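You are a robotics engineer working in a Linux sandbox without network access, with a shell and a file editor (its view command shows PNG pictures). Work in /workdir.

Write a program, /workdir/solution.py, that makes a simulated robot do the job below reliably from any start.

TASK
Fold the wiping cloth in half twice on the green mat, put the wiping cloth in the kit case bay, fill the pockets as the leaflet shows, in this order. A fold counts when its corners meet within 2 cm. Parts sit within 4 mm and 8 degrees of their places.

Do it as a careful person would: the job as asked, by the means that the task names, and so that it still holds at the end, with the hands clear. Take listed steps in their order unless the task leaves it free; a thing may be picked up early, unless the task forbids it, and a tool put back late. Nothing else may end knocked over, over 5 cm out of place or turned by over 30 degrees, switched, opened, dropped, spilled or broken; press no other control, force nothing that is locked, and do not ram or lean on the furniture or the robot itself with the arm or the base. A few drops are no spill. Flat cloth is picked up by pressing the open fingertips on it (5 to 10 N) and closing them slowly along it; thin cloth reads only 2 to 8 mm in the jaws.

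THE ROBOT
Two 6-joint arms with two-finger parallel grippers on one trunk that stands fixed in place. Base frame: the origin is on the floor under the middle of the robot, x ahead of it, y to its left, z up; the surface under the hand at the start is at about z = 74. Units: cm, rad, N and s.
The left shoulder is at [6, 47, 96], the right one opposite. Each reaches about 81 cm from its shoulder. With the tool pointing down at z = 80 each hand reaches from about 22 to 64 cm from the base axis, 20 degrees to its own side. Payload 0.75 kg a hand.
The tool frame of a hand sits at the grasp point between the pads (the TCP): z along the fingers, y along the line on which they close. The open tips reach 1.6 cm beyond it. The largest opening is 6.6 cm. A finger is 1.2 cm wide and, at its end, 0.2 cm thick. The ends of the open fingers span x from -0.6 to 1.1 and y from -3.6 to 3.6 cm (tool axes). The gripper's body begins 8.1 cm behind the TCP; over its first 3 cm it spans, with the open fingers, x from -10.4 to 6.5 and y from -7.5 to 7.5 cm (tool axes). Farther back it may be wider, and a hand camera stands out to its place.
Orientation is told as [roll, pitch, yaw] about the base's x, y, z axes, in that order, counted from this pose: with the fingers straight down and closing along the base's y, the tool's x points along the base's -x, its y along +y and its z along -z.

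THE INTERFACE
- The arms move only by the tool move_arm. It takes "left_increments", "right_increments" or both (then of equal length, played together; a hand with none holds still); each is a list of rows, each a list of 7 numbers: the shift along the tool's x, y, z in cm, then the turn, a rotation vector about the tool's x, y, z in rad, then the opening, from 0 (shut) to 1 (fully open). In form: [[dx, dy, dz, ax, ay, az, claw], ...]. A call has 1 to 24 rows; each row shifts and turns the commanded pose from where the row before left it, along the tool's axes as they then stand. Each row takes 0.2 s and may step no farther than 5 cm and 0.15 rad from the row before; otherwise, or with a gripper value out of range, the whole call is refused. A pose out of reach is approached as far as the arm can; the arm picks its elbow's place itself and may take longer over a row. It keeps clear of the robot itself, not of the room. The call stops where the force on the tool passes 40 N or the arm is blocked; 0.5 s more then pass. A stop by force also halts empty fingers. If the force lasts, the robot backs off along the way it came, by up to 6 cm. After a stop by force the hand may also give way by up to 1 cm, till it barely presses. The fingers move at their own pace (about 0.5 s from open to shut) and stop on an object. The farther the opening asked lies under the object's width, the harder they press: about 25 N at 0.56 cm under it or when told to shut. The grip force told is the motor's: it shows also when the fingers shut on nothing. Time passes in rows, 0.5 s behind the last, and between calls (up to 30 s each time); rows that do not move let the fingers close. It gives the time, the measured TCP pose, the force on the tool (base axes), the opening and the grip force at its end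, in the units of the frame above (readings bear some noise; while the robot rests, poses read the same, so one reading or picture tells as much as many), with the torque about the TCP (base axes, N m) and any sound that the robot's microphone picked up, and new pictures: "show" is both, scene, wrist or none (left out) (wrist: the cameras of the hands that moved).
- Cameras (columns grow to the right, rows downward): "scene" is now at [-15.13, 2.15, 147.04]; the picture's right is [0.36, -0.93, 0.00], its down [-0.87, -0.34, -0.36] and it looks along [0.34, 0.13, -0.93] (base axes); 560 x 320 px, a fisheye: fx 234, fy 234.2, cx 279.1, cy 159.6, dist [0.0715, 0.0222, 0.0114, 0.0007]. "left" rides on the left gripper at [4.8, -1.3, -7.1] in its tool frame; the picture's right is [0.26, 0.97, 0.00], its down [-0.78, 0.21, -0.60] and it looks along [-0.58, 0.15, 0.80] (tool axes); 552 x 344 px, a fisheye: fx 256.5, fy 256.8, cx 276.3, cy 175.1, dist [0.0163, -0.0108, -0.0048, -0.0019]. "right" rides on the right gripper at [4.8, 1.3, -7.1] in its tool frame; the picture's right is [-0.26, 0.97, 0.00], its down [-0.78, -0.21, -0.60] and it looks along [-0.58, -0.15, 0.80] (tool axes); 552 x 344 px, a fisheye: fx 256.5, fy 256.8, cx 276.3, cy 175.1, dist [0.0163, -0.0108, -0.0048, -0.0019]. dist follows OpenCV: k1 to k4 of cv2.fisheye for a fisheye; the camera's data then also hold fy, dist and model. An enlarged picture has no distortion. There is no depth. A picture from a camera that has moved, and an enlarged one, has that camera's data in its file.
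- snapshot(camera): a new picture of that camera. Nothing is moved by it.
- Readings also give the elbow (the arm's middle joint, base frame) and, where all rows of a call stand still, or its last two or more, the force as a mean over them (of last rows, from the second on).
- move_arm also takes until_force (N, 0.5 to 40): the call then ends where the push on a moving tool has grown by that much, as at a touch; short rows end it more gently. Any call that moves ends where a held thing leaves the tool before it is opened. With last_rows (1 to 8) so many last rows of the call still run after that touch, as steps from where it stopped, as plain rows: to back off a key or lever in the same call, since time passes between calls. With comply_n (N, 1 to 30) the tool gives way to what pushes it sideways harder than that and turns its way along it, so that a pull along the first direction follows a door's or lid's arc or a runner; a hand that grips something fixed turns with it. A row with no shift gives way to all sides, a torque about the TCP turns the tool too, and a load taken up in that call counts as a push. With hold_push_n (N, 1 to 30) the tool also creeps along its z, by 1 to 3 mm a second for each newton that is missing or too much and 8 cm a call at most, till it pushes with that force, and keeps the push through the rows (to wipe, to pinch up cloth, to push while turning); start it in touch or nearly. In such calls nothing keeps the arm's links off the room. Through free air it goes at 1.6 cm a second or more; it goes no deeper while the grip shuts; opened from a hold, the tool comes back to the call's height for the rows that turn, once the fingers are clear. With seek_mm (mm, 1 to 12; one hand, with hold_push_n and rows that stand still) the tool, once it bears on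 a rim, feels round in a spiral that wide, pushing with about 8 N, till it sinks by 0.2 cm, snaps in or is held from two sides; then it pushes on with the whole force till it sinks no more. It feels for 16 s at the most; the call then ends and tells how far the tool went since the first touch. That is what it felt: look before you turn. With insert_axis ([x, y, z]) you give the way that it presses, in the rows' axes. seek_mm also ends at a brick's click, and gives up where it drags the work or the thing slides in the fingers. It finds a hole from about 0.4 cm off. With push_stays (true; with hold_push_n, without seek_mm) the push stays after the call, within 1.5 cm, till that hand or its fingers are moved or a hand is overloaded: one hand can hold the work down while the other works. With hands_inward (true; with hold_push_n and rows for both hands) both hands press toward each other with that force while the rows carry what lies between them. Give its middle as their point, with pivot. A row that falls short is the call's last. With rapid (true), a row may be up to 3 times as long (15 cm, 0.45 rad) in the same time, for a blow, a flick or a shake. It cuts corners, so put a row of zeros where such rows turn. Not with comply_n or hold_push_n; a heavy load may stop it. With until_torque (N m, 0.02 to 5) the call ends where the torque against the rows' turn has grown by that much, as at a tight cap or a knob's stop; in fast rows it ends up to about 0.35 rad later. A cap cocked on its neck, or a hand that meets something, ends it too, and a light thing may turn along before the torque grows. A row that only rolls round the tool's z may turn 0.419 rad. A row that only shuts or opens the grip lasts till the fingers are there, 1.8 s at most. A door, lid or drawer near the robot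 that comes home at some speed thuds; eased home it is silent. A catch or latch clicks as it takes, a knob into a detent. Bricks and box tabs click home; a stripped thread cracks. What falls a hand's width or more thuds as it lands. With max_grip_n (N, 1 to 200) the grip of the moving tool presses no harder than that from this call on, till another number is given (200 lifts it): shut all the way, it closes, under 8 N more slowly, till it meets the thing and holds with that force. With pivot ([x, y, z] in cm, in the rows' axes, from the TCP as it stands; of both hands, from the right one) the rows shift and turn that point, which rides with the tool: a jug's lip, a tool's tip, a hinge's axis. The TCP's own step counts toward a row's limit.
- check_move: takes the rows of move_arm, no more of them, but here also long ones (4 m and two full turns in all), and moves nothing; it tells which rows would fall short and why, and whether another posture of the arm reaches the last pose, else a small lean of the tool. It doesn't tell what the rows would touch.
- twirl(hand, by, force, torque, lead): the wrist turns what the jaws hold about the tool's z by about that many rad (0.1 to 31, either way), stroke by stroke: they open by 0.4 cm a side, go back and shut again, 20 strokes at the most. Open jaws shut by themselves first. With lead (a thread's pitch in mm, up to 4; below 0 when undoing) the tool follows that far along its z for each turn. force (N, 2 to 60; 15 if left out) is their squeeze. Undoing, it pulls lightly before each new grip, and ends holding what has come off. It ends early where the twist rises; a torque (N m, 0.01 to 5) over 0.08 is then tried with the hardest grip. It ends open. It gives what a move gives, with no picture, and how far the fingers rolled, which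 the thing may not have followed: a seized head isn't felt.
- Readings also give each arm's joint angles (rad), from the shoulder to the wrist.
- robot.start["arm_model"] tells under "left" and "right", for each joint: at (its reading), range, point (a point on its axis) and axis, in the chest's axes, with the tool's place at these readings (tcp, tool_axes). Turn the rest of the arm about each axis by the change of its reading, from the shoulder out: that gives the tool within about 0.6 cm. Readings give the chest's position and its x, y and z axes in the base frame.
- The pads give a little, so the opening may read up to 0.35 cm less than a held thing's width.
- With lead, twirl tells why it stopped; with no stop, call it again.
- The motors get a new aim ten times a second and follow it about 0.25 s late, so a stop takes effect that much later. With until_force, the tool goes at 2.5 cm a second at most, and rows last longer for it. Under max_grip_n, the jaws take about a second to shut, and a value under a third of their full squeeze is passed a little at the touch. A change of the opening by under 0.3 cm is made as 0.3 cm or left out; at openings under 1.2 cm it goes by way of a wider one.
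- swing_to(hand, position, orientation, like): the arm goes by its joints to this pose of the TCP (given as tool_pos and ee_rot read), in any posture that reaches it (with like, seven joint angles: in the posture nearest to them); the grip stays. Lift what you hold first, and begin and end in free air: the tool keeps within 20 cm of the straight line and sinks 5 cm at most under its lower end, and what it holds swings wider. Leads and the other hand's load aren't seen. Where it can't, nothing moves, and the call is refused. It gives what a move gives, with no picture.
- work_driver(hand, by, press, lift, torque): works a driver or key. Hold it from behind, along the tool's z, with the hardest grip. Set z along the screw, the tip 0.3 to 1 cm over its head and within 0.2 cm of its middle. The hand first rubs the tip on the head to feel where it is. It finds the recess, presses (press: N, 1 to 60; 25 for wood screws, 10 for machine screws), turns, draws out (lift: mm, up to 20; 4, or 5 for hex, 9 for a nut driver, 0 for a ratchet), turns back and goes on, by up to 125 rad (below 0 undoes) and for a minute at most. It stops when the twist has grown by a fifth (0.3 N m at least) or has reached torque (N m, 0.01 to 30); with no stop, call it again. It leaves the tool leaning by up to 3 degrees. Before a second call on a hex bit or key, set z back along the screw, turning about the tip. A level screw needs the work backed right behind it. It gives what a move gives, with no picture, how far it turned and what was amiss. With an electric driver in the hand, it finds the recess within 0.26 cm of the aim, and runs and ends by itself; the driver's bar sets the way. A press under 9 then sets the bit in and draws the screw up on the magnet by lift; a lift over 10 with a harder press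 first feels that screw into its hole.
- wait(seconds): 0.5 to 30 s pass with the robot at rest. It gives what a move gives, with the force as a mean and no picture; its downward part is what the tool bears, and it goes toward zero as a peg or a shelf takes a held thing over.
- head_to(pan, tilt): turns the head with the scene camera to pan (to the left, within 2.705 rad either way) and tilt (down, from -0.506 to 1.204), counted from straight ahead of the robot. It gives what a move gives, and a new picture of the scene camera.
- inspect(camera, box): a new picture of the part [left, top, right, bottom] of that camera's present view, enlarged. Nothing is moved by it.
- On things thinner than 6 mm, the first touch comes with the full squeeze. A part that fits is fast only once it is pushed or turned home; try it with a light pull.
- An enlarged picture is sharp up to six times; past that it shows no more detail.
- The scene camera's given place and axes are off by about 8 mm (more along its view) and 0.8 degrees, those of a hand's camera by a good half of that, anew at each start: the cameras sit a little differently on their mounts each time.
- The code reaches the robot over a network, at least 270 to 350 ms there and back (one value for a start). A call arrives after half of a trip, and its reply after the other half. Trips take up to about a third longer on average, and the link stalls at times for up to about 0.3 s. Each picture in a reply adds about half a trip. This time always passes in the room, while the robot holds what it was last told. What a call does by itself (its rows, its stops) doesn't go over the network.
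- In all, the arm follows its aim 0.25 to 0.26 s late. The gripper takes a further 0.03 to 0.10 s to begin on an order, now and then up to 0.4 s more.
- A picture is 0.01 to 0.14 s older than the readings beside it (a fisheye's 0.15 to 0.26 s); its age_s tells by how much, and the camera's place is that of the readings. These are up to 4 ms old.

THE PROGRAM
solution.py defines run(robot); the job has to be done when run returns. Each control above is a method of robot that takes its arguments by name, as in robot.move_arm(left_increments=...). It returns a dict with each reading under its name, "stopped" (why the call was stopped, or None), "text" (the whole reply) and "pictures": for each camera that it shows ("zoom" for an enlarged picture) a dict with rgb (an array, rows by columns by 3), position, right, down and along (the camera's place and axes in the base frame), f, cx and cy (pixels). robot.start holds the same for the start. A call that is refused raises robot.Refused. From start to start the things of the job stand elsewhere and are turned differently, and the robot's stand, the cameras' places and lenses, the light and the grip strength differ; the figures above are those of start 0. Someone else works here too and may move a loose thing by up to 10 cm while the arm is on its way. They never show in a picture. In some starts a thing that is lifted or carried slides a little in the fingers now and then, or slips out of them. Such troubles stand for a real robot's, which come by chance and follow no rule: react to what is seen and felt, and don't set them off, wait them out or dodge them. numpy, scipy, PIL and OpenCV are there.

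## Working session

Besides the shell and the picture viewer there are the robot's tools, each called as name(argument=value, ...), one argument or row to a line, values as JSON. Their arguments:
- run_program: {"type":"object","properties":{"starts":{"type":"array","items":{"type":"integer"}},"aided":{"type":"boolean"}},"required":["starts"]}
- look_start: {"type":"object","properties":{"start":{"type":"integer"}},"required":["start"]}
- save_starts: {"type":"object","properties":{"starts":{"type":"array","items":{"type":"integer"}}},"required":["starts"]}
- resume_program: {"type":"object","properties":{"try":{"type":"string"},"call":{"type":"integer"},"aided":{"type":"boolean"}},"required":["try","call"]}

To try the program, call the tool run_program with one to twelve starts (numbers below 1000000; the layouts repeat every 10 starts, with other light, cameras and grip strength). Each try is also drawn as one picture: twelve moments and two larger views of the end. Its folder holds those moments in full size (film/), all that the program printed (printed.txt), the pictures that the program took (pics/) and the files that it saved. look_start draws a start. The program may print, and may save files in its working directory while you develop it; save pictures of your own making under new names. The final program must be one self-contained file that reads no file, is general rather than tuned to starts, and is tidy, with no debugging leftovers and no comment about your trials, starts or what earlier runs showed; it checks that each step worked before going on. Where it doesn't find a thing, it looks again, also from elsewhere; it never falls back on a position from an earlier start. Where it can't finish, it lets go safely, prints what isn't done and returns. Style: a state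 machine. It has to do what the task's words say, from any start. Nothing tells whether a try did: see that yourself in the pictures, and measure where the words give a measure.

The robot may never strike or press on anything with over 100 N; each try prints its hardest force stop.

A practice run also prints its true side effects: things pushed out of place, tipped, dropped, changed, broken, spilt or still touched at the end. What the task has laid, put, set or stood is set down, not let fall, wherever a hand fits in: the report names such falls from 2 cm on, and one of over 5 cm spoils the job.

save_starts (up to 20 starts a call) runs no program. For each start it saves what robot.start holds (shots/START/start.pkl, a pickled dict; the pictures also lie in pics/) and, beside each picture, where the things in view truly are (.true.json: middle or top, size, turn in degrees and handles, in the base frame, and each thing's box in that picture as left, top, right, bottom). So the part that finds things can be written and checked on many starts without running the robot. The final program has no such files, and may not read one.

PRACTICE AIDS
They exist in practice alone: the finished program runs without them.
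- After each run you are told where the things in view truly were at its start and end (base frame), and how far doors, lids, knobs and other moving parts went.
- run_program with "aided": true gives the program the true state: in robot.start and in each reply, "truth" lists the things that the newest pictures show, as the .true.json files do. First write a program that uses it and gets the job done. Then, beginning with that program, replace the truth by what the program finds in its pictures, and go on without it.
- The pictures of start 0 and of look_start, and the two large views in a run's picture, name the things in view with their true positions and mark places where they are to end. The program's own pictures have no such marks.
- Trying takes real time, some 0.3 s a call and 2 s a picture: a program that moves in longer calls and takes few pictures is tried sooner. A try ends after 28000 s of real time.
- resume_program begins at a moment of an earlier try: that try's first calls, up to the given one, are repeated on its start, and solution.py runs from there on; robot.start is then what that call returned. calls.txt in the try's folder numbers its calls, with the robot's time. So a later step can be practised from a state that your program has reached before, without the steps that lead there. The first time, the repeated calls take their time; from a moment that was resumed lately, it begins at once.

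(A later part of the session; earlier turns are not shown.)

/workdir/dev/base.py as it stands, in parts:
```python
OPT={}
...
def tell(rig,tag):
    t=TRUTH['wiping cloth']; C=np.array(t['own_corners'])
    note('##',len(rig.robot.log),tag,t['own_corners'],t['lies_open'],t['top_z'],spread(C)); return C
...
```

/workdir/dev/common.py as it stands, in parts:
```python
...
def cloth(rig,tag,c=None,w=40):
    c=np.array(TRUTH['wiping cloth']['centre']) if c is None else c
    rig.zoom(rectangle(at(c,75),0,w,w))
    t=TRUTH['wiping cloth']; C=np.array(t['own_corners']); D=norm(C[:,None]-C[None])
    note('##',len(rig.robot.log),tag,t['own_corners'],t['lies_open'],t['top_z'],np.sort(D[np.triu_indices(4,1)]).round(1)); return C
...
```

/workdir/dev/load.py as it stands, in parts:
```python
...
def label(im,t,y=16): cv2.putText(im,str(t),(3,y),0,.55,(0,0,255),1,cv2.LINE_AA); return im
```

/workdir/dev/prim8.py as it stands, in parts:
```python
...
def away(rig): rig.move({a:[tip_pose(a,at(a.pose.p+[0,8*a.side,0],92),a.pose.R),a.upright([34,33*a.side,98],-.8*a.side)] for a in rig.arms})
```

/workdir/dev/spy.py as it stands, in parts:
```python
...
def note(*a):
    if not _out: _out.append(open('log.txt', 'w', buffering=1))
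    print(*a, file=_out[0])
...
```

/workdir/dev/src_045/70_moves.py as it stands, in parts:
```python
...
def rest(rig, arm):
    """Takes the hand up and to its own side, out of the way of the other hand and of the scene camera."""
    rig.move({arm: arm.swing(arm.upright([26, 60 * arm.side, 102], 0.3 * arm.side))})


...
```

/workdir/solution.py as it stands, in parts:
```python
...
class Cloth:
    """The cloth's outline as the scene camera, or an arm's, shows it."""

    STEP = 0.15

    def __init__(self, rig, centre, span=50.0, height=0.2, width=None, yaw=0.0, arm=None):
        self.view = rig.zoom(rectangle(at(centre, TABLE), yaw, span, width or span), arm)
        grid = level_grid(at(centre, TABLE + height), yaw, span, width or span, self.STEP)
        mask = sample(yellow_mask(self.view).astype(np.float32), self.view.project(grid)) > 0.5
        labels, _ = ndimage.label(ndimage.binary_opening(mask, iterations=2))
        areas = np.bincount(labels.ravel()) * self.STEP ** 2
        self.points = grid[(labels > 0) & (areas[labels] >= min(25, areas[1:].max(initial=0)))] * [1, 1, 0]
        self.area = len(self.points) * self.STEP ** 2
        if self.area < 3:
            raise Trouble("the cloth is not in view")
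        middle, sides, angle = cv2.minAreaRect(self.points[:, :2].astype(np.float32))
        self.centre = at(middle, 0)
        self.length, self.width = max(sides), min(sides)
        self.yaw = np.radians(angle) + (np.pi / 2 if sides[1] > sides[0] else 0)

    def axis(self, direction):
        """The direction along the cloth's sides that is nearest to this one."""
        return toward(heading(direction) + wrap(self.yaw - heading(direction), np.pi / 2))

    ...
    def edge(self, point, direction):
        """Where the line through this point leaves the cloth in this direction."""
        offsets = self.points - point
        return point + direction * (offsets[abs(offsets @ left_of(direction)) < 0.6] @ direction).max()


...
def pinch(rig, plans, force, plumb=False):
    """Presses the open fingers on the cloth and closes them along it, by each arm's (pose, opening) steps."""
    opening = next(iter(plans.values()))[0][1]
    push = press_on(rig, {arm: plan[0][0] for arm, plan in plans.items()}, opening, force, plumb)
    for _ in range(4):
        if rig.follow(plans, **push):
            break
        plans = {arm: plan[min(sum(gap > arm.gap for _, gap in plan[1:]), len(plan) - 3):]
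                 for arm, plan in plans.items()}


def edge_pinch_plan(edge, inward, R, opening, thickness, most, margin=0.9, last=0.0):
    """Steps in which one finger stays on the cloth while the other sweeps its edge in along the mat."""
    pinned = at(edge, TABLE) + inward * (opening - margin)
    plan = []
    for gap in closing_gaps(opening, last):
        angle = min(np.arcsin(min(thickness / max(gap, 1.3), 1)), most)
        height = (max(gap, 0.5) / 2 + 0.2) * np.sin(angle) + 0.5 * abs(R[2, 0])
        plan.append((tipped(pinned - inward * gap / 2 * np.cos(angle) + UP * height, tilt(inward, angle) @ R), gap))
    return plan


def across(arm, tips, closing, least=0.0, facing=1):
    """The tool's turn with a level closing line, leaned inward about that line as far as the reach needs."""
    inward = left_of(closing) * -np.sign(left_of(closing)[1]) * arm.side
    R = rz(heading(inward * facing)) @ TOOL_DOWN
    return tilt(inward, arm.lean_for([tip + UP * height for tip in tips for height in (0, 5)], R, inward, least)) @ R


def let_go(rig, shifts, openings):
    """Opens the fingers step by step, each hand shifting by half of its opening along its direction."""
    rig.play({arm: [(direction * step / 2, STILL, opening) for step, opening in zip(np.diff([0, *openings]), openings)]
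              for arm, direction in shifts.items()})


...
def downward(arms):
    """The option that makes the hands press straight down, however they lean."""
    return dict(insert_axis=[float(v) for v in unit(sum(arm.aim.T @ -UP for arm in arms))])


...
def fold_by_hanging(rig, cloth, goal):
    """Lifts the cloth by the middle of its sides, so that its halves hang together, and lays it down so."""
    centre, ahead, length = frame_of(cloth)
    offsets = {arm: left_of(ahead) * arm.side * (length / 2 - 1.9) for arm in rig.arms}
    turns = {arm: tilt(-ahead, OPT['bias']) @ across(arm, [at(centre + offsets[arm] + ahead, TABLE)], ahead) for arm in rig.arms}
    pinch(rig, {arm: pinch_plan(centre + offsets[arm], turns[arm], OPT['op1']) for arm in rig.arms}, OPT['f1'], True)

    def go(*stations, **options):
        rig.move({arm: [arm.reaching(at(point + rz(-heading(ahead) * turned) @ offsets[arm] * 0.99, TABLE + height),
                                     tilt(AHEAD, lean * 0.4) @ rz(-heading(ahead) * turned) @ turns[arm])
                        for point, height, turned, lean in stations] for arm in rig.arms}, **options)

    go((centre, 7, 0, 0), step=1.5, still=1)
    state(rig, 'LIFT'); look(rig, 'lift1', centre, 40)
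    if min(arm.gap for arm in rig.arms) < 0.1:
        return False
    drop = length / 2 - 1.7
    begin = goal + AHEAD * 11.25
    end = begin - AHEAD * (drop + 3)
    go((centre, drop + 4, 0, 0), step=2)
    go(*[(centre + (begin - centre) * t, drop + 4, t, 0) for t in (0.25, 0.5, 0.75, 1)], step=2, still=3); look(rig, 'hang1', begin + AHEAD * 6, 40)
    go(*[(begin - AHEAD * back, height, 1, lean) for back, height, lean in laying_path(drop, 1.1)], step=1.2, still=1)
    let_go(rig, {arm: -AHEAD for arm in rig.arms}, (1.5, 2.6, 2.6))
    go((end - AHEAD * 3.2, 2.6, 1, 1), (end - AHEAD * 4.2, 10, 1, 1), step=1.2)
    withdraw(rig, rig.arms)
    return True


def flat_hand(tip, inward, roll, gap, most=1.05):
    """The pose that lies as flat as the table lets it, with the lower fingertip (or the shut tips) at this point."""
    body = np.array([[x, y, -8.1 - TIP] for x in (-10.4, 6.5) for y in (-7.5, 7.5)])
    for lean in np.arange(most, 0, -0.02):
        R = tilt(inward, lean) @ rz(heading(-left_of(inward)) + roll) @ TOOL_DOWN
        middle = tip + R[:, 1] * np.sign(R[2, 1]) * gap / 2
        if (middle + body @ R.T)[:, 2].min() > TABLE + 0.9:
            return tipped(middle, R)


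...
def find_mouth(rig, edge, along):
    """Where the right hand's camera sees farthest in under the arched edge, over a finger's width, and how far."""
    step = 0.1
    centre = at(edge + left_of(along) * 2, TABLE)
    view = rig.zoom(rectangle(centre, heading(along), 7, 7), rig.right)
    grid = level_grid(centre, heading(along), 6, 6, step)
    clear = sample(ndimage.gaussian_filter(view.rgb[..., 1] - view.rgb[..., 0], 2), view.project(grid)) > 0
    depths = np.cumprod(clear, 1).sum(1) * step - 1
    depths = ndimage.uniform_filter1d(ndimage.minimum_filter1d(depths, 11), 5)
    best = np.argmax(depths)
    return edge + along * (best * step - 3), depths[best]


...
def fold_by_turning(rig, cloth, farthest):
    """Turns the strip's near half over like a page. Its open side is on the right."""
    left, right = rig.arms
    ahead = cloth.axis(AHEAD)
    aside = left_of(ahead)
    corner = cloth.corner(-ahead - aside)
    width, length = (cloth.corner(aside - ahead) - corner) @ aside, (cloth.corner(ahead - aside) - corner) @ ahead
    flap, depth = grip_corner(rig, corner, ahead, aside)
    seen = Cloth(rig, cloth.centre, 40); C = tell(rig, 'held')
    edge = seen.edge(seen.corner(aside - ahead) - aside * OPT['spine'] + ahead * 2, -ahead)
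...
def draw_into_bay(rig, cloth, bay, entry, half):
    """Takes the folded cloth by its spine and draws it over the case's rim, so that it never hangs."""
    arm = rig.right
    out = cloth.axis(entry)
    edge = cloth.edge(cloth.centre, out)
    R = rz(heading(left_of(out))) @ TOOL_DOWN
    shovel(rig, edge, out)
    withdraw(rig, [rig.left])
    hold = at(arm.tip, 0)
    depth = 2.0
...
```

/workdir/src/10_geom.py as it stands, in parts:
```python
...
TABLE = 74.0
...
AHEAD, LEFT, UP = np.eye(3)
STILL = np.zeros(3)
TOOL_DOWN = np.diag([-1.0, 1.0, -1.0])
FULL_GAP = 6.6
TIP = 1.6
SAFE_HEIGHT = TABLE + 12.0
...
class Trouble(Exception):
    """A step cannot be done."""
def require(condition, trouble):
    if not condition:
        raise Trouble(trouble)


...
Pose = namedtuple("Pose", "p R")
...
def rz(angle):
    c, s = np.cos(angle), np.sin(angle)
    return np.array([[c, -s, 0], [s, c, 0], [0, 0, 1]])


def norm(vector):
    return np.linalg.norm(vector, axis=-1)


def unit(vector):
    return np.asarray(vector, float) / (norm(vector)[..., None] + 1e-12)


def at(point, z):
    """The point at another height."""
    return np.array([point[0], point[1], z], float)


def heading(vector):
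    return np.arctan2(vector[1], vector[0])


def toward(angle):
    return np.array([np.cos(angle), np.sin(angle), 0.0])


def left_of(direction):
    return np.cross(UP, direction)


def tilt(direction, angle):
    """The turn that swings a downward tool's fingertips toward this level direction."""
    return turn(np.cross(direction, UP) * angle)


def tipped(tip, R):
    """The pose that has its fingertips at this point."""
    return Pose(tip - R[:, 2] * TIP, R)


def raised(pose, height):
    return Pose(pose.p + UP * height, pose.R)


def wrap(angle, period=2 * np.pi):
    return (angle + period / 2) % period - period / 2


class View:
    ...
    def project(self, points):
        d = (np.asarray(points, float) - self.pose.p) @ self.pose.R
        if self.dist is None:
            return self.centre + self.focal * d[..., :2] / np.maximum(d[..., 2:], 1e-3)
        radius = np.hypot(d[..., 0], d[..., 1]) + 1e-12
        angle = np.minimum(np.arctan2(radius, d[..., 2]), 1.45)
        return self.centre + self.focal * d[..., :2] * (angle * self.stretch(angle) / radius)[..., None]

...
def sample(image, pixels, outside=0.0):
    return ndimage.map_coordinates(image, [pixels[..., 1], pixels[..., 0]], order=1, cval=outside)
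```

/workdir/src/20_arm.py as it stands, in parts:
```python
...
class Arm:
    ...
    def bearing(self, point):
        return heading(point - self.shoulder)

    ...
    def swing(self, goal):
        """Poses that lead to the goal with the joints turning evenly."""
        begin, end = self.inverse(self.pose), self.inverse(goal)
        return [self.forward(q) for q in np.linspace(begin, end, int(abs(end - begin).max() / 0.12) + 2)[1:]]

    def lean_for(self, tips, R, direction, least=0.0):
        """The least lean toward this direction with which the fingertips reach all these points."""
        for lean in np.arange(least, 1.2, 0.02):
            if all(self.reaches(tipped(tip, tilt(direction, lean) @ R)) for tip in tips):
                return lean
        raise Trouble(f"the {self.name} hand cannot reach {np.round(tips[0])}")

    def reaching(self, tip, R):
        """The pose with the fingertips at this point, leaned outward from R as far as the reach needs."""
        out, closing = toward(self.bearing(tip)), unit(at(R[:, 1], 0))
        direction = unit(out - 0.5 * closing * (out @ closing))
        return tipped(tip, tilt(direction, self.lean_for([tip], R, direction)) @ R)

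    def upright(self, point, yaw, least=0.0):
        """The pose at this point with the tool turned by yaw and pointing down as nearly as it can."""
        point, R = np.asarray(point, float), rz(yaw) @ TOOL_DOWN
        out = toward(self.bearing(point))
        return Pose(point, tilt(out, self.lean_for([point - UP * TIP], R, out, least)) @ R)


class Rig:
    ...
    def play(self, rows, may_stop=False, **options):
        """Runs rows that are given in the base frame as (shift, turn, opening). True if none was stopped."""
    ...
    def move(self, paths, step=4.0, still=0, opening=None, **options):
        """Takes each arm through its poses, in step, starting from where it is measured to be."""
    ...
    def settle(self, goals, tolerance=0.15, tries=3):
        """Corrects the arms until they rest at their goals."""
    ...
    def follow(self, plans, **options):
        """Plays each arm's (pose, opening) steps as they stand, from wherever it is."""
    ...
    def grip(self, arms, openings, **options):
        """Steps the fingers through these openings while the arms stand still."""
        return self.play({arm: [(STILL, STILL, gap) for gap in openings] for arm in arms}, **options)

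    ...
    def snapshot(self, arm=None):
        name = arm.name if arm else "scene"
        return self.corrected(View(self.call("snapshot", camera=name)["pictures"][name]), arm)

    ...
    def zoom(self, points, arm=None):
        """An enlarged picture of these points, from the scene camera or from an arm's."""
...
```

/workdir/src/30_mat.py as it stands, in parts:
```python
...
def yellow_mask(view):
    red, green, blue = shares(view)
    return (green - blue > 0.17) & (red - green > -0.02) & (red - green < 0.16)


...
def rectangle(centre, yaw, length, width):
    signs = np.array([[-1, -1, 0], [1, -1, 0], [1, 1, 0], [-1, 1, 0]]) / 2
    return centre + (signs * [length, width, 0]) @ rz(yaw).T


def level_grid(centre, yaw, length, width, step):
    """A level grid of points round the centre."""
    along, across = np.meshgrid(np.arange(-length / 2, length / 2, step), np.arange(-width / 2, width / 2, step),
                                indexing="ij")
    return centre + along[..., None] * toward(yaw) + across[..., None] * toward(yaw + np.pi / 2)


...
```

```bash
cd /workdir; cat > src/40_cloth.py <<'E'


# ---------------------------------------------------------------- seeing the cloth

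class Cloth:
    """The cloth's outline as the scene camera, or an arm's, shows it."""

    STEP = 0.15

    def __init__(self, rig, centre, span, height=0.2, width=None, yaw=0.0, arm=None):
        view = rig.zoom(rectangle(at(centre, TABLE), yaw, span, width or span), arm)
        grid = level_grid(at(centre, TABLE + height), yaw, span, width or span, self.STEP)
        mask = sample(yellow_mask(view).astype(np.float32), view.project(grid)) > 0.5
        labels, _ = ndimage.label(ndimage.binary_opening(mask, iterations=2))
        areas = np.bincount(labels.ravel()) * self.STEP ** 2
        self.points = grid[(labels > 0) & (areas[labels] >= min(25, areas[1:].max(initial=0)))] * [1, 1, 0]
        self.area = len(self.points) * self.STEP ** 2
        require(self.area > 3, "the cloth is not in view")
        middle, sides, angle = cv2.minAreaRect(self.points[:, :2].astype(np.float32))
        self.centre = at(middle, 0)
        self.length, self.width = max(sides), min(sides)
        self.yaw = np.radians(angle) + (np.pi / 2 if sides[1] > sides[0] else 0)

    @property
    def folds(self):
        """How often the cloth is folded in half, by its outline; None for any other shape."""
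        if self.area < 0.7 * self.length * self.width:
            return None
        if self.width > 26:
            return 0
        if 13 < self.width < 21:
            return 1 if self.length > 26 else 2 if self.length < 22 else None
        return None

    def axis(self, direction):
        """The direction along the cloth's sides that is nearest to this one."""
        return toward(heading(direction) + wrap(self.yaw - heading(direction), np.pi / 2))

    def corner(self, direction):
        return self.points[np.argmax(self.points @ direction)]

    def edge(self, point, direction):
        """Where the line through this point leaves the cloth in this direction."""
        offsets = self.points - point
        reaches = offsets[abs(offsets @ left_of(direction)) < 0.6] @ direction
        require(len(reaches), "the cloth's edge is not in view")
        return point + direction * reaches.max()

    def square(self):
        """The middle of the flat cloth's corners, the direction of its sides that run ahead, and their length."""
        diagonal = self.axis(AHEAD) + left_of(self.axis(AHEAD))
        corners = np.array([self.corner(rz(-quarter * np.pi / 2) @ diagonal) for quarter in range(4)])
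        middle = corners.mean(0)
        return middle, unit(unit(corners[:2] - corners[2:]).sum(0)), norm(corners - middle).mean() * np.sqrt(2)


# ---------------------------------------------------------------- touching and gripping cloth

def park(rig, arms):
    """Takes the hands out of the scene camera's way to the mat."""
    rig.move({arm: [arm.upright([34, 33 * arm.side, 98], -0.9 * arm.side)] for arm in arms})


def withdraw(rig, arms):
    rig.move({arm: [arm.reaching(at(arm.tip + [1, 4 * arm.side, 0], 90), arm.pose.R)] for arm in arms})
    park(rig, arms)


def downward(arms):
    """The option that makes the hands press straight down, however they lean."""
    return dict(insert_axis=[float(v) for v in unit(sum(arm.aim.T @ -UP for arm in arms))])


def across(arm, tips, closing, least=0.0):
    """The tool's turn with a level closing line, leaned inward about that line as far as the reach needs."""
    inward = left_of(closing) * -np.sign(left_of(closing)[1]) * arm.side
    R = rz(heading(inward)) @ TOOL_DOWN
    return tilt(inward, arm.lean_for([tip + UP * height for tip in tips for height in (0, 5)], R, inward, least)) @ R


def flat_hand(tip, inward, roll, gap, most=1.05):
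    """The pose that lies as flat as the table lets it, with the lower fingertip (or the shut tips) at this point."""
    body = np.array([[x, y, -8.1 - TIP] for x in (-10.4, 6.5) for y in (-7.5, 7.5)])
    for lean in np.arange(most, 0, -0.02):
        R = tilt(inward, lean) @ rz(heading(-left_of(inward)) + roll) @ TOOL_DOWN
        middle = tip + R[:, 1] * np.sign(R[2, 1]) * gap / 2
        if (middle + body @ R.T)[:, 2].min() > TABLE + 0.9:
            break
    return tipped(middle, R)


def press_on(rig, goals, opening, force, plumb=True, **options):
    """Lowers the fingertips onto the cloth and presses them on it. Returns the options that keep up the push."""
    for height, step in ((6, 3.0), (2.2, 2.0), (1.2, 0.5), (0.4, 0.4)):
        rig.move({arm: [raised(goal, height)] for arm, goal in goals.items()}, step, still=1, opening=opening)
    push = dict(hold_push_n=force, **(downward(goals) if plumb else {}))
    rig.grip(goals, [opening] * 8, **push, **options)
    return push


def closing_gaps(opening):
    return [*np.linspace(opening, 1.3, int((opening - 1.3) / 0.45) + 1), 0.0, 0.0, 0.0]


def pinch(rig, plans):
    """Presses the open fingers on the cloth and closes them along it, by each arm's (pose, opening) steps."""
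    opening = next(iter(plans.values()))[0][1]
    push = press_on(rig, {arm: plan[0][0] for arm, plan in plans.items()}, opening, 7)
    for _ in range(4):
        if rig.follow(plans, may_stop=True, **push):
            break
        plans = {arm: plan[min(sum(gap > arm.gap for _, gap in plan[1:]), len(plan) - 3):]
                 for arm, plan in plans.items()}
    require(all(arm.holds for arm in plans), "the fingers caught no cloth")


def face_pinch_plan(spot, R, opening=4.4):
    """Steps in which both fingers gather the cloth between them."""
    return [(tipped(at(spot, TABLE + 0.15 + 0.5 * abs(R[2, 0])), R), gap) for gap in closing_gaps(opening)]


def edge_pinch_plan(edge, inward, R, opening=4.8):
    """Steps in which one finger stays on the cloth while the other sweeps its edge in along the mat."""
    pinned = at(edge, TABLE) + inward * (opening - 0.9)
    plan = []
    for gap in closing_gaps(opening):
        angle = min(np.arcsin(0.15 / max(gap, 1.3)), 0.1)
        height = (max(gap, 0.5) / 2 + 0.2) * np.sin(angle) + 0.5 * abs(R[2, 0])
        plan.append((tipped(pinned - inward * gap / 2 * np.cos(angle) + UP * height, tilt(inward, angle) @ R), gap))
    return plan


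def let_go(rig, shifts, openings):
    """Opens the fingers step by step, each hand shifting by half of its opening along its direction."""
    rig.play({arm: [(direction * step / 2, STILL, opening) for step, opening in zip(np.diff([0, *openings]), openings)]
              for arm, direction in shifts.items()}, may_stop=True)


def hold_down(rig, spot, along):
    """Presses the left hand's shut fingertips on the cloth and keeps them pressed."""
    R = across(rig.left, [at(spot + along * way, TABLE) for way in (0, 3)], along, 0.7)
    pin = tipped(at(spot, TABLE + 0.5), R)
    rig.move({rig.left: [Pose(pin.p + LEFT * 6 + UP * 9, R)]}, opening=0)
    press_on(rig, {rig.left: pin}, 0.0, 4, push_stays=True)


def push_pin(rig, shift):
    """Slides the left fingertips, and the cloth under them."""
    count = int(norm(shift) / 0.4) + 1
    rig.play({rig.left: [(shift / count, STILL, 0.0)] * count + [(STILL, STILL, 0.0)]},
             hold_push_n=4, push_stays=True, **downward([rig.left]))


def lift_pin(rig):
    pin = rig.left.pose
    rig.move({rig.left: [raised(pin, 6), Pose(pin.p + UP * 11 + LEFT * 6, pin.R)]}, step=1.5)


def abandon_cloth(rig):
    """Lowers what the hands hold of the cloth, lets go of it and takes the hands away."""
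    holding = [arm for arm in rig.arms if arm.holds]
    if holding:
        rig.move({arm: [raised(arm.pose, min(0, TABLE + 5.5 - arm.tip[2]))] for arm in holding}, 1.5, may_stop=True)
        let_go(rig, {arm: STILL for arm in holding}, (1.5, 3, 3))
    for arm in rig.arms:
        pose = arm.pose
        if arm.tip[2] < SAFE_HEIGHT:
            rig.move({arm: [Pose(pose.p - pose.R[:, 2] * 5 + UP * height, pose.R) for height in (2, 11)]}, 1.5,
                     may_stop=True)
        rig.move({arm: arm.swing(arm.upright([34, 33 * arm.side, 98], -0.9 * arm.side))}, may_stop=True)


# ---------------------------------------------------------------- the first fold

def fold_by_hanging(rig, cloth, line):
    """Lifts the cloth by the middle of its sides, so that its halves hang together, and lays it down so.

    It ends with its middle at this y and its spine toward the robot."""
    centre, ahead, length = cloth.square()
    offsets = {arm: left_of(ahead) * arm.side * (length / 2 - 1.9) for arm in rig.arms}
    turns = {arm: tilt(-ahead, 0.01) @ across(arm, [at(centre + offsets[arm] + ahead, TABLE)], ahead)
             for arm in rig.arms}

    def pose(arm, point, height, squared, lean):
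        square = rz(-heading(ahead) * squared)
        return arm.reaching(at(point + square @ offsets[arm] * 0.99, TABLE + height),
                            tilt(AHEAD, lean) @ square @ turns[arm])

    def go(*stations, **options):
        rig.move({arm: [pose(arm, *station) for station in stations] for arm in rig.arms}, **options)
        require(all(arm.holds for arm in rig.arms), "the cloth slipped from the fingers")

    pinch(rig, {arm: face_pinch_plan(centre + offsets[arm], turns[arm]) for arm in rig.arms})
    go((centre, 7, 0, 0), step=1.5, still=1)
    probe(rig, 'lift1', centre, 40)  # dev
    drop = length / 2 - 1.7
    begin = np.array([55.0, line, 0])
    go((centre, drop + 4, 0, 0), step=2)
    go(*[(centre + (begin - centre) * t, drop + 4, t, 0) for t in (0.25, 0.5, 0.75, 1)], step=2, still=3)
    laying = ((4, drop + 0.5, 0), (8, drop - 2.4, 0.08), (drop / 2 + 6, drop / 2, 0.28), (drop + 4, 2.6, 0.4),
              (drop + 6, 1.1, 0.4))
    go(*[(begin - AHEAD * back, height, 1, lean) for back, height, lean in laying], step=1.2, still=1)
    probe(rig, 'laid1', begin - AHEAD * 14, 40)  # dev
    let_go(rig, {arm: -AHEAD for arm in rig.arms}, (1.5, 3.0, 4.6, 4.6))
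    rig.move({arm: [raised(arm.pose, 10)] for arm in rig.arms}, step=1.2)
    withdraw(rig, rig.arms)


def slide_strip(rig, cloth, spine, goal):
    """Slides the strip under a shut fingertip of each hand, keeping it taut, till its spine faces left."""
    along = -left_of(spine)
    angle = -heading(along) * 1.06
    stretch = 0.04 + max(0, 31 - cloth.length) / 24
    steps = np.linspace(0, 1, int(max(abs(angle) * 12, norm(goal - cloth.centre)) / 1.2) + 5)
    plans = {}
    for arm in rig.arms:
        hold = arm.side * (along * 12 - spine * 2 * min(1, -angle))
        tips = [at(cloth.centre + (goal - cloth.centre) * t + rz(angle * t) @ hold * (1 + stretch * min(1, 4 * t)),
                   TABLE + 0.3) for t in steps]
        out = toward(arm.bearing(tips[-1]))
        turns = [rz(heading(out) + angle * (t - 1) - 0.8) @ TOOL_DOWN for t in steps]
        lean = arm.lean_for(tips, turns[-1], out)
        plans[arm] = [(tipped(tip, tilt(out, max(lean * t, arm.lean_for([tip], R, out))) @ R), 0.0)
                      for t, tip, R in zip(steps, tips, turns)]
        plans[arm] += plans[arm][-1:]
    rig.follow(plans, **press_on(rig, {arm: plan[0][0] for arm, plan in plans.items()}, 0.0, 4, plumb=False))
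    rig.move({arm: [raised(arm.pose, 10)] for arm in rig.arms}, step=2)
    withdraw(rig, rig.arms)


# ---------------------------------------------------------------- the second fold

def find_mouth(rig, edge, along):
    """Where the right hand's camera sees farthest in under the arched edge, over a finger's width, and how far."""
    step = 0.1
    centre = at(edge + left_of(along) * 2, TABLE)
    view = rig.zoom(rectangle(centre, heading(along), 7, 7), rig.right)
    grid = level_grid(centre, heading(along), 6, 6, step)
    clear = sample(ndimage.gaussian_filter(view.rgb[..., 1] - view.rgb[..., 0], 2), view.project(grid)) > 0
    depths = np.cumprod(clear, 1).sum(1) * step - 1
    depths = ndimage.uniform_filter1d(ndimage.minimum_filter1d(depths, 11), 5)
    best = np.argmax(depths)
    return edge + along * (best * step - 3), depths[best]


def raise_arch(rig, corner, along):
    """Pushes the pinned corner along the open edge until both layers arch up. Returns the arch's mouth."""
    for way in (1.3, 0.6, 0.6):
        push_pin(rig, along * way)
    for _ in range(3):
        push_pin(rig, along * 0.6)
        mouth, depth = find_mouth(rig, corner + along * ((rig.left.tip - corner) @ along + 3.3), along)
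        tell(rig, 'mouth%d' % _); note('MOUTH', np.round([(rig.left.tip - corner) @ along - 2, (mouth - rig.left.tip) @ along, depth], 1))  # dev
        if depth > 1.1:
            return mouth
    raise Trouble("the cloth's lower layer does not lift")


def grip_corner(rig, corner, along, inward, opening=4.4, depth=3.3):
    """Slips a finger of the right hand under both layers of the open edge, runs it to the corner and shuts.

    Returns how far along and inward of the corner the fingertips hold the cloth."""
    left, right = rig.arms
    pose = lambda point, height=0.2, gap=opening: flat_hand(at(point, TABLE + height), inward, 0.0, gap)
    hold_down(rig, corner + along * 2 + inward * 4.5, along)
    lookout = corner + along * 12.3
    rig.move({right: [tipped(at(lookout - along * 4.8 - inward * 10, 90), tilt(inward, 0.75) @ TOOL_DOWN),
                      pose(lookout - inward * 3, 8)]}, opening=opening)
    rig.move({right: [pose(lookout - inward * 1.8, 2.2)]}, 2.0, still=1)
    mouth = raise_arch(rig, corner, along)
    outside, inside = mouth - inward * 1.8, mouth + inward * depth
    for height, step in ((1.5, 1.2), (1.0, 0.5), (0.5, 0.4)):
        rig.move({right: [raised(pose(outside), height - 0.2)]}, step, still=1)
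    down = dict(hold_push_n=3, **downward([right]))
    rig.grip([right], [opening] * 5, **down)
    rig.follow({right: [(pose(point), opening) for point in [*np.linspace(outside, inside, 10), inside]]}, **down)
    probe(rig, 'under', mouth, 20)  # dev
    rig.play({right: [(UP * 0.6, STILL, opening)] * 3, left: [(-along * 0.3, STILL, 0.0)] * 3})
    lift_pin(rig)
    hold_down(rig, mouth + along * 5 + inward * 3, along)
    goal = corner + along * 4.2 + inward * depth
    rig.move({right: [pose(goal + along, 1.2)]}, step=0.6, still=1)
    rig.move({right: [pose(goal, 1.2)]}, step=0.4, still=2)
    rig.follow({right: [(pose(goal, 1.8 - 0.6 * gap / opening, gap), gap) for gap in closing_gaps(opening)]},
               may_stop=True)
    flap(rig, 'shut', goal)  # dev
    require(right.gap > 0.185, "the right hand does not hold both layers")
    held = right.tip - corner
    lift_pin(rig)
    park(rig, [left])
    rig.move({right: [Pose(right.pose.p + UP * 4 + along + inward * 0.7, right.pose.R)]}, step=1, still=2)
    rig.move({right: [Pose(right.pose.p - UP * 2.5 - along - inward * 0.7, right.pose.R)]}, step=1, still=1)
    require(right.holds, "the cloth slipped from the fingers")
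    return held @ along - 1.35, held @ inward - 1.1


def fold_by_turning(rig, cloth, spine_inset=1.8, hem=2.4, turned_over=2.98):
    """Turns the strip's near half over like a page. Its open side is on the right."""
    left, right = rig.arms
    ahead = cloth.axis(AHEAD)
    aside = left_of(ahead)
    corner = cloth.corner(-ahead - aside)
    width, length = (cloth.corner(aside - ahead) - corner) @ aside, (cloth.corner(ahead - aside) - corner) @ ahead
    holds = {right: grip_corner(rig, corner, ahead, aside), left: (hem, width - spine_inset)}
    seen = Cloth(rig, cloth.centre, 40)
    tell(rig, 'held')  # dev
    edge = seen.edge(seen.corner(aside - ahead) - aside * spine_inset + ahead * 2, -ahead)
    R = across(left, [at(edge, TABLE)], ahead, 0.3)
    pinch(rig, {left: edge_pinch_plan(edge, ahead, R)})
    rig.move({left: [raised(left.pose, 5)], right: [raised(right.pose, 4)]}, step=1.5, still=1)
    flap(rig, 'lift2', corner + aside * 8, 26)  # dev

    def go(target, *stations, **options):
        """Takes the held corners through stations (way short of the far corner, height, roll of the right hand)."""
        require(left.holds and right.holds, "the cloth slipped from the fingers")
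        paths = {left: [], right: []}
        for back, height, roll in stations:
            tips = {arm: target - ahead * (along + back) + aside * inset for arm, (along, inset) in holds.items()}
            paths[left].append(left.reaching(at(tips[left], TABLE + max(height, 1.8)), R))
            paths[right].append(flat_hand(at(tips[right], TABLE + height), aside, -roll, 0.0, 1.15))
        rig.move(paths, **options)

    def far_corner(seen):
        return seen.corner(ahead - aside) - ahead * 0.4

    target, radius = corner + ahead * (55 - 0.4 * cloth.centre[1] - corner[0]), length / 2 - 3
    go(target, (length - 2 * max(holds[right][0], 3) - 6.5, 10, 0.8), (radius + 3, radius - 0.6, 1.3),
       step=1.5, still=2)
    holds[left] = (hem, holds[right][1] + (left.tip - right.tip) @ aside - 0.2)
    target = far_corner(Cloth(rig, target + ahead * 3 + aside * 6, 14, width=22, yaw=heading(ahead)))
    tell(rig, 'aim')  # dev
    go(target, (radius - 1, radius - 1, 1.7), (radius - 4, radius - 3, 2.1), (4, 6.2, 2.7), step=1.5, still=2)
    target = far_corner(Cloth(rig, target, 8, yaw=heading(ahead), arm=right)) + ahead * OPT['ax'] + aside * OPT['ay']
    C = tell(rig, 'late'); note('late', (target - C[[0, 3]].mean(0))[:2])  # dev
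    for station, step in (((1.2, 3.9, 2.95), 1.0), ((0.3, 2.6, turned_over), 0.7), ((0, 1.8, turned_over), 0.5)):
        go(target, station, step=step, still=1)
    flap(rig, 'laid2', target - ahead * 8 + aside * 8, 28)  # dev
    let_go(rig, {left: STILL}, (1.5, 2.8, 2.8))
    pose = left.pose
    rig.move({left: [Pose(pose.p + ahead * 0.7 + UP * 4, pose.R),
                     Pose(pose.p + ahead * 1.5 + aside * 3 + UP * 10, pose.R)]}, step=1.2)
    if OPT['pin2']:
        hold_down(rig, target - ahead * 6 + aside * 8, ahead)
        probe(rig, 'pin2', target - ahead * 8 + aside * 8, 28)  # dev
    tip = right.tip
    rig.follow({right: [(flat_hand(tip, aside, -turned_over, gap, 1.15), gap) for gap in (0.0, 1.5, 2.2, 3.0, 3.0)]},
               may_stop=True)
    pose = right.pose
    rig.move({right: [Pose(pose.p - aside * 4.5 + UP, pose.R), Pose(pose.p - aside * 7 + UP * 9, pose.R @ rz(-0.4))]},
             step=1.0)
    if OPT['pin2']:
        lift_pin(rig)
    rig.move({right: [right.upright([42, -25, 96], -1.5)]})
    withdraw(rig, rig.arms)


# ---------------------------------------------------------------- into the bay

def twist(rig, centre, goal, angle):
    """Turns and shifts the folded cloth under the open fingertips of the upright left hand."""
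    arm = rig.left

    def within_reach(point):
        out = at(point - arm.shoulder, 0)
        return at(point - unit(out) * max(0, norm(out) - 57.5), TABLE + 0.7)

    begin = within_reach(centre)
    end = within_reach(goal + rz(angle) @ (begin - centre))
    steps = np.linspace(0, 1, int(max(abs(angle) / 0.1, norm(end - begin))) + 3)
    plan = [(tipped(begin + (end - begin) * t, rz(arm.bearing(end) + angle * (t - 0.5)) @ TOOL_DOWN), FULL_GAP)
            for t in [*steps, 1]]
    rig.move({arm: arm.swing(raised(plan[0][0], 12))}, opening=FULL_GAP)
    rig.follow({arm: plan}, **press_on(rig, {arm: plan[0][0]}, FULL_GAP, 5, plumb=False))
    rig.move({arm: [raised(arm.pose, 10)]}, step=2)
    rig.move({arm: arm.swing(arm.upright([34, 33, 98], -0.9))})


def shovel(rig, edge, out, depth=2.8):
    """Slips a finger of the right hand under the cloth's spine, while the left hand holds it down, and shuts."""
    left, right = rig.arms
    R = rz(heading(left_of(out))) @ TOOL_DOWN

    def pose(inside, height, lean=1.05, gap=FULL_GAP):
        lower = out * np.cos(lean) - UP * np.sin(lean)
        return tipped(at(edge - out * inside, TABLE + height) - lower * (gap / 2 + 0.2), tilt(-out, lean) @ R)

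    hold_down(rig, edge - out * (5 + OPT['advance'] * 3), left_of(out))
    rig.move({right: [right.reaching(at(edge + out * 10, 90), tilt(-out, 0.65) @ R), pose(-2, 8)]}, opening=FULL_GAP)
    for height, step in ((2.2, 2.0), (1.2, 0.5), (0.3, 0.4)):
        rig.move({right: [pose(-1.5, height)]}, step, still=1)
    down = dict(hold_push_n=3, **downward([right]))
    rig.grip([right], [FULL_GAP] * 6, **down)
    depth -= OPT['advance'] * 1.0
    rig.follow({right: [(pose(inside, 0), FULL_GAP) for inside in [*np.linspace(-1.5, depth, 13), depth]]}, **down)
    probe(rig, 'under3', edge, 20); rig.snapshot(right)  # dev
    lift, lean = OPT['lift'], OPT['lean']
    if lift:
        lift_pin(rig)
        rig.move({right: [pose(depth, lift, max(1.05, lean))]}, step=0.6, still=2)
        probe(rig, 'raised3', edge, 20)  # dev
    plan = []
    for gap in closing_gaps(FULL_GAP):
        shut = 1 - gap / FULL_GAP
        plan.append((pose(depth + OPT['advance'] * max(0, 3.2 - max(gap, 0.5)), lift + 0.66 * shut * (not lift),
                          max(1.05, lean) + (lean - max(1.05, lean)) * shut, gap), gap))
    rig.follow({right: plan}, may_stop=True)
    probe(rig, 'shut3', edge, 20); note('gap', right.gap)  # dev
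    require(right.gap > 0.3, "the right hand does not hold all four layers")
    if not lift:
        lift_pin(rig)
    park(rig, [left])


def draw_into_bay(rig, cloth, bay):
    """Takes the folded cloth by its spine and draws it over the case's rim, so that it never hangs."""
    arm, entry = rig.right, bay.entry
    out = cloth.axis(entry)
    shovel(rig, cloth.edge(cloth.centre, out), out)
    wall, rim = bay.centre - entry * bay.to_wall, bay.centre - entry * bay.to_edge
    end = bay.centre + entry * (min(bay.to_edge - 0.6, 9.3) - 2)

    def pose(point, height, lean=0.7, lead=entry):
        return arm.reaching(at(point, TABLE + height), tilt(-lead, lean) @ rz(heading(left_of(lead))) @ TOOL_DOWN)

    def go(*stations, step=1.2):
        rig.move({arm: [pose(*station) for station in stations]}, step, still=1)
        require(arm.holds, "the cloth slipped from the fingers")

    go((arm.tip + out, 4, 0.78, out), step=1.0)
    probe(rig, 'lift3', arm.tip - out * 4, 30)  # dev
    go((wall - entry * 12.4, 6.5), (wall - entry * 4.4, 9))
    rig.settle({arm: pose(wall - entry * 4.4, 9)}, 0.5)
    probe(rig, 'rim3', wall - entry * 8, 36)  # dev
    go((rim + entry * 3, 9), (rim + entry * 8, 7))
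    probe(rig, 'half3', rim, 36)  # dev
    go((end - entry * 3, 4.3, 0.35), (end, 3.0, 0.35))
    probe(rig, 'in3', bay.centre, 36)  # dev
    go((end, 1.7, 0.35), step=1.0)
    let_go(rig, {arm: STILL}, (1.8, 2.8, 2.8))
    rig.move({arm: [pose(end + entry * 1.8, height, 0.35) for height in (6, 14)]}, step=1.2)
    rest(rig, arm)
E
```

```text
(no output)
```

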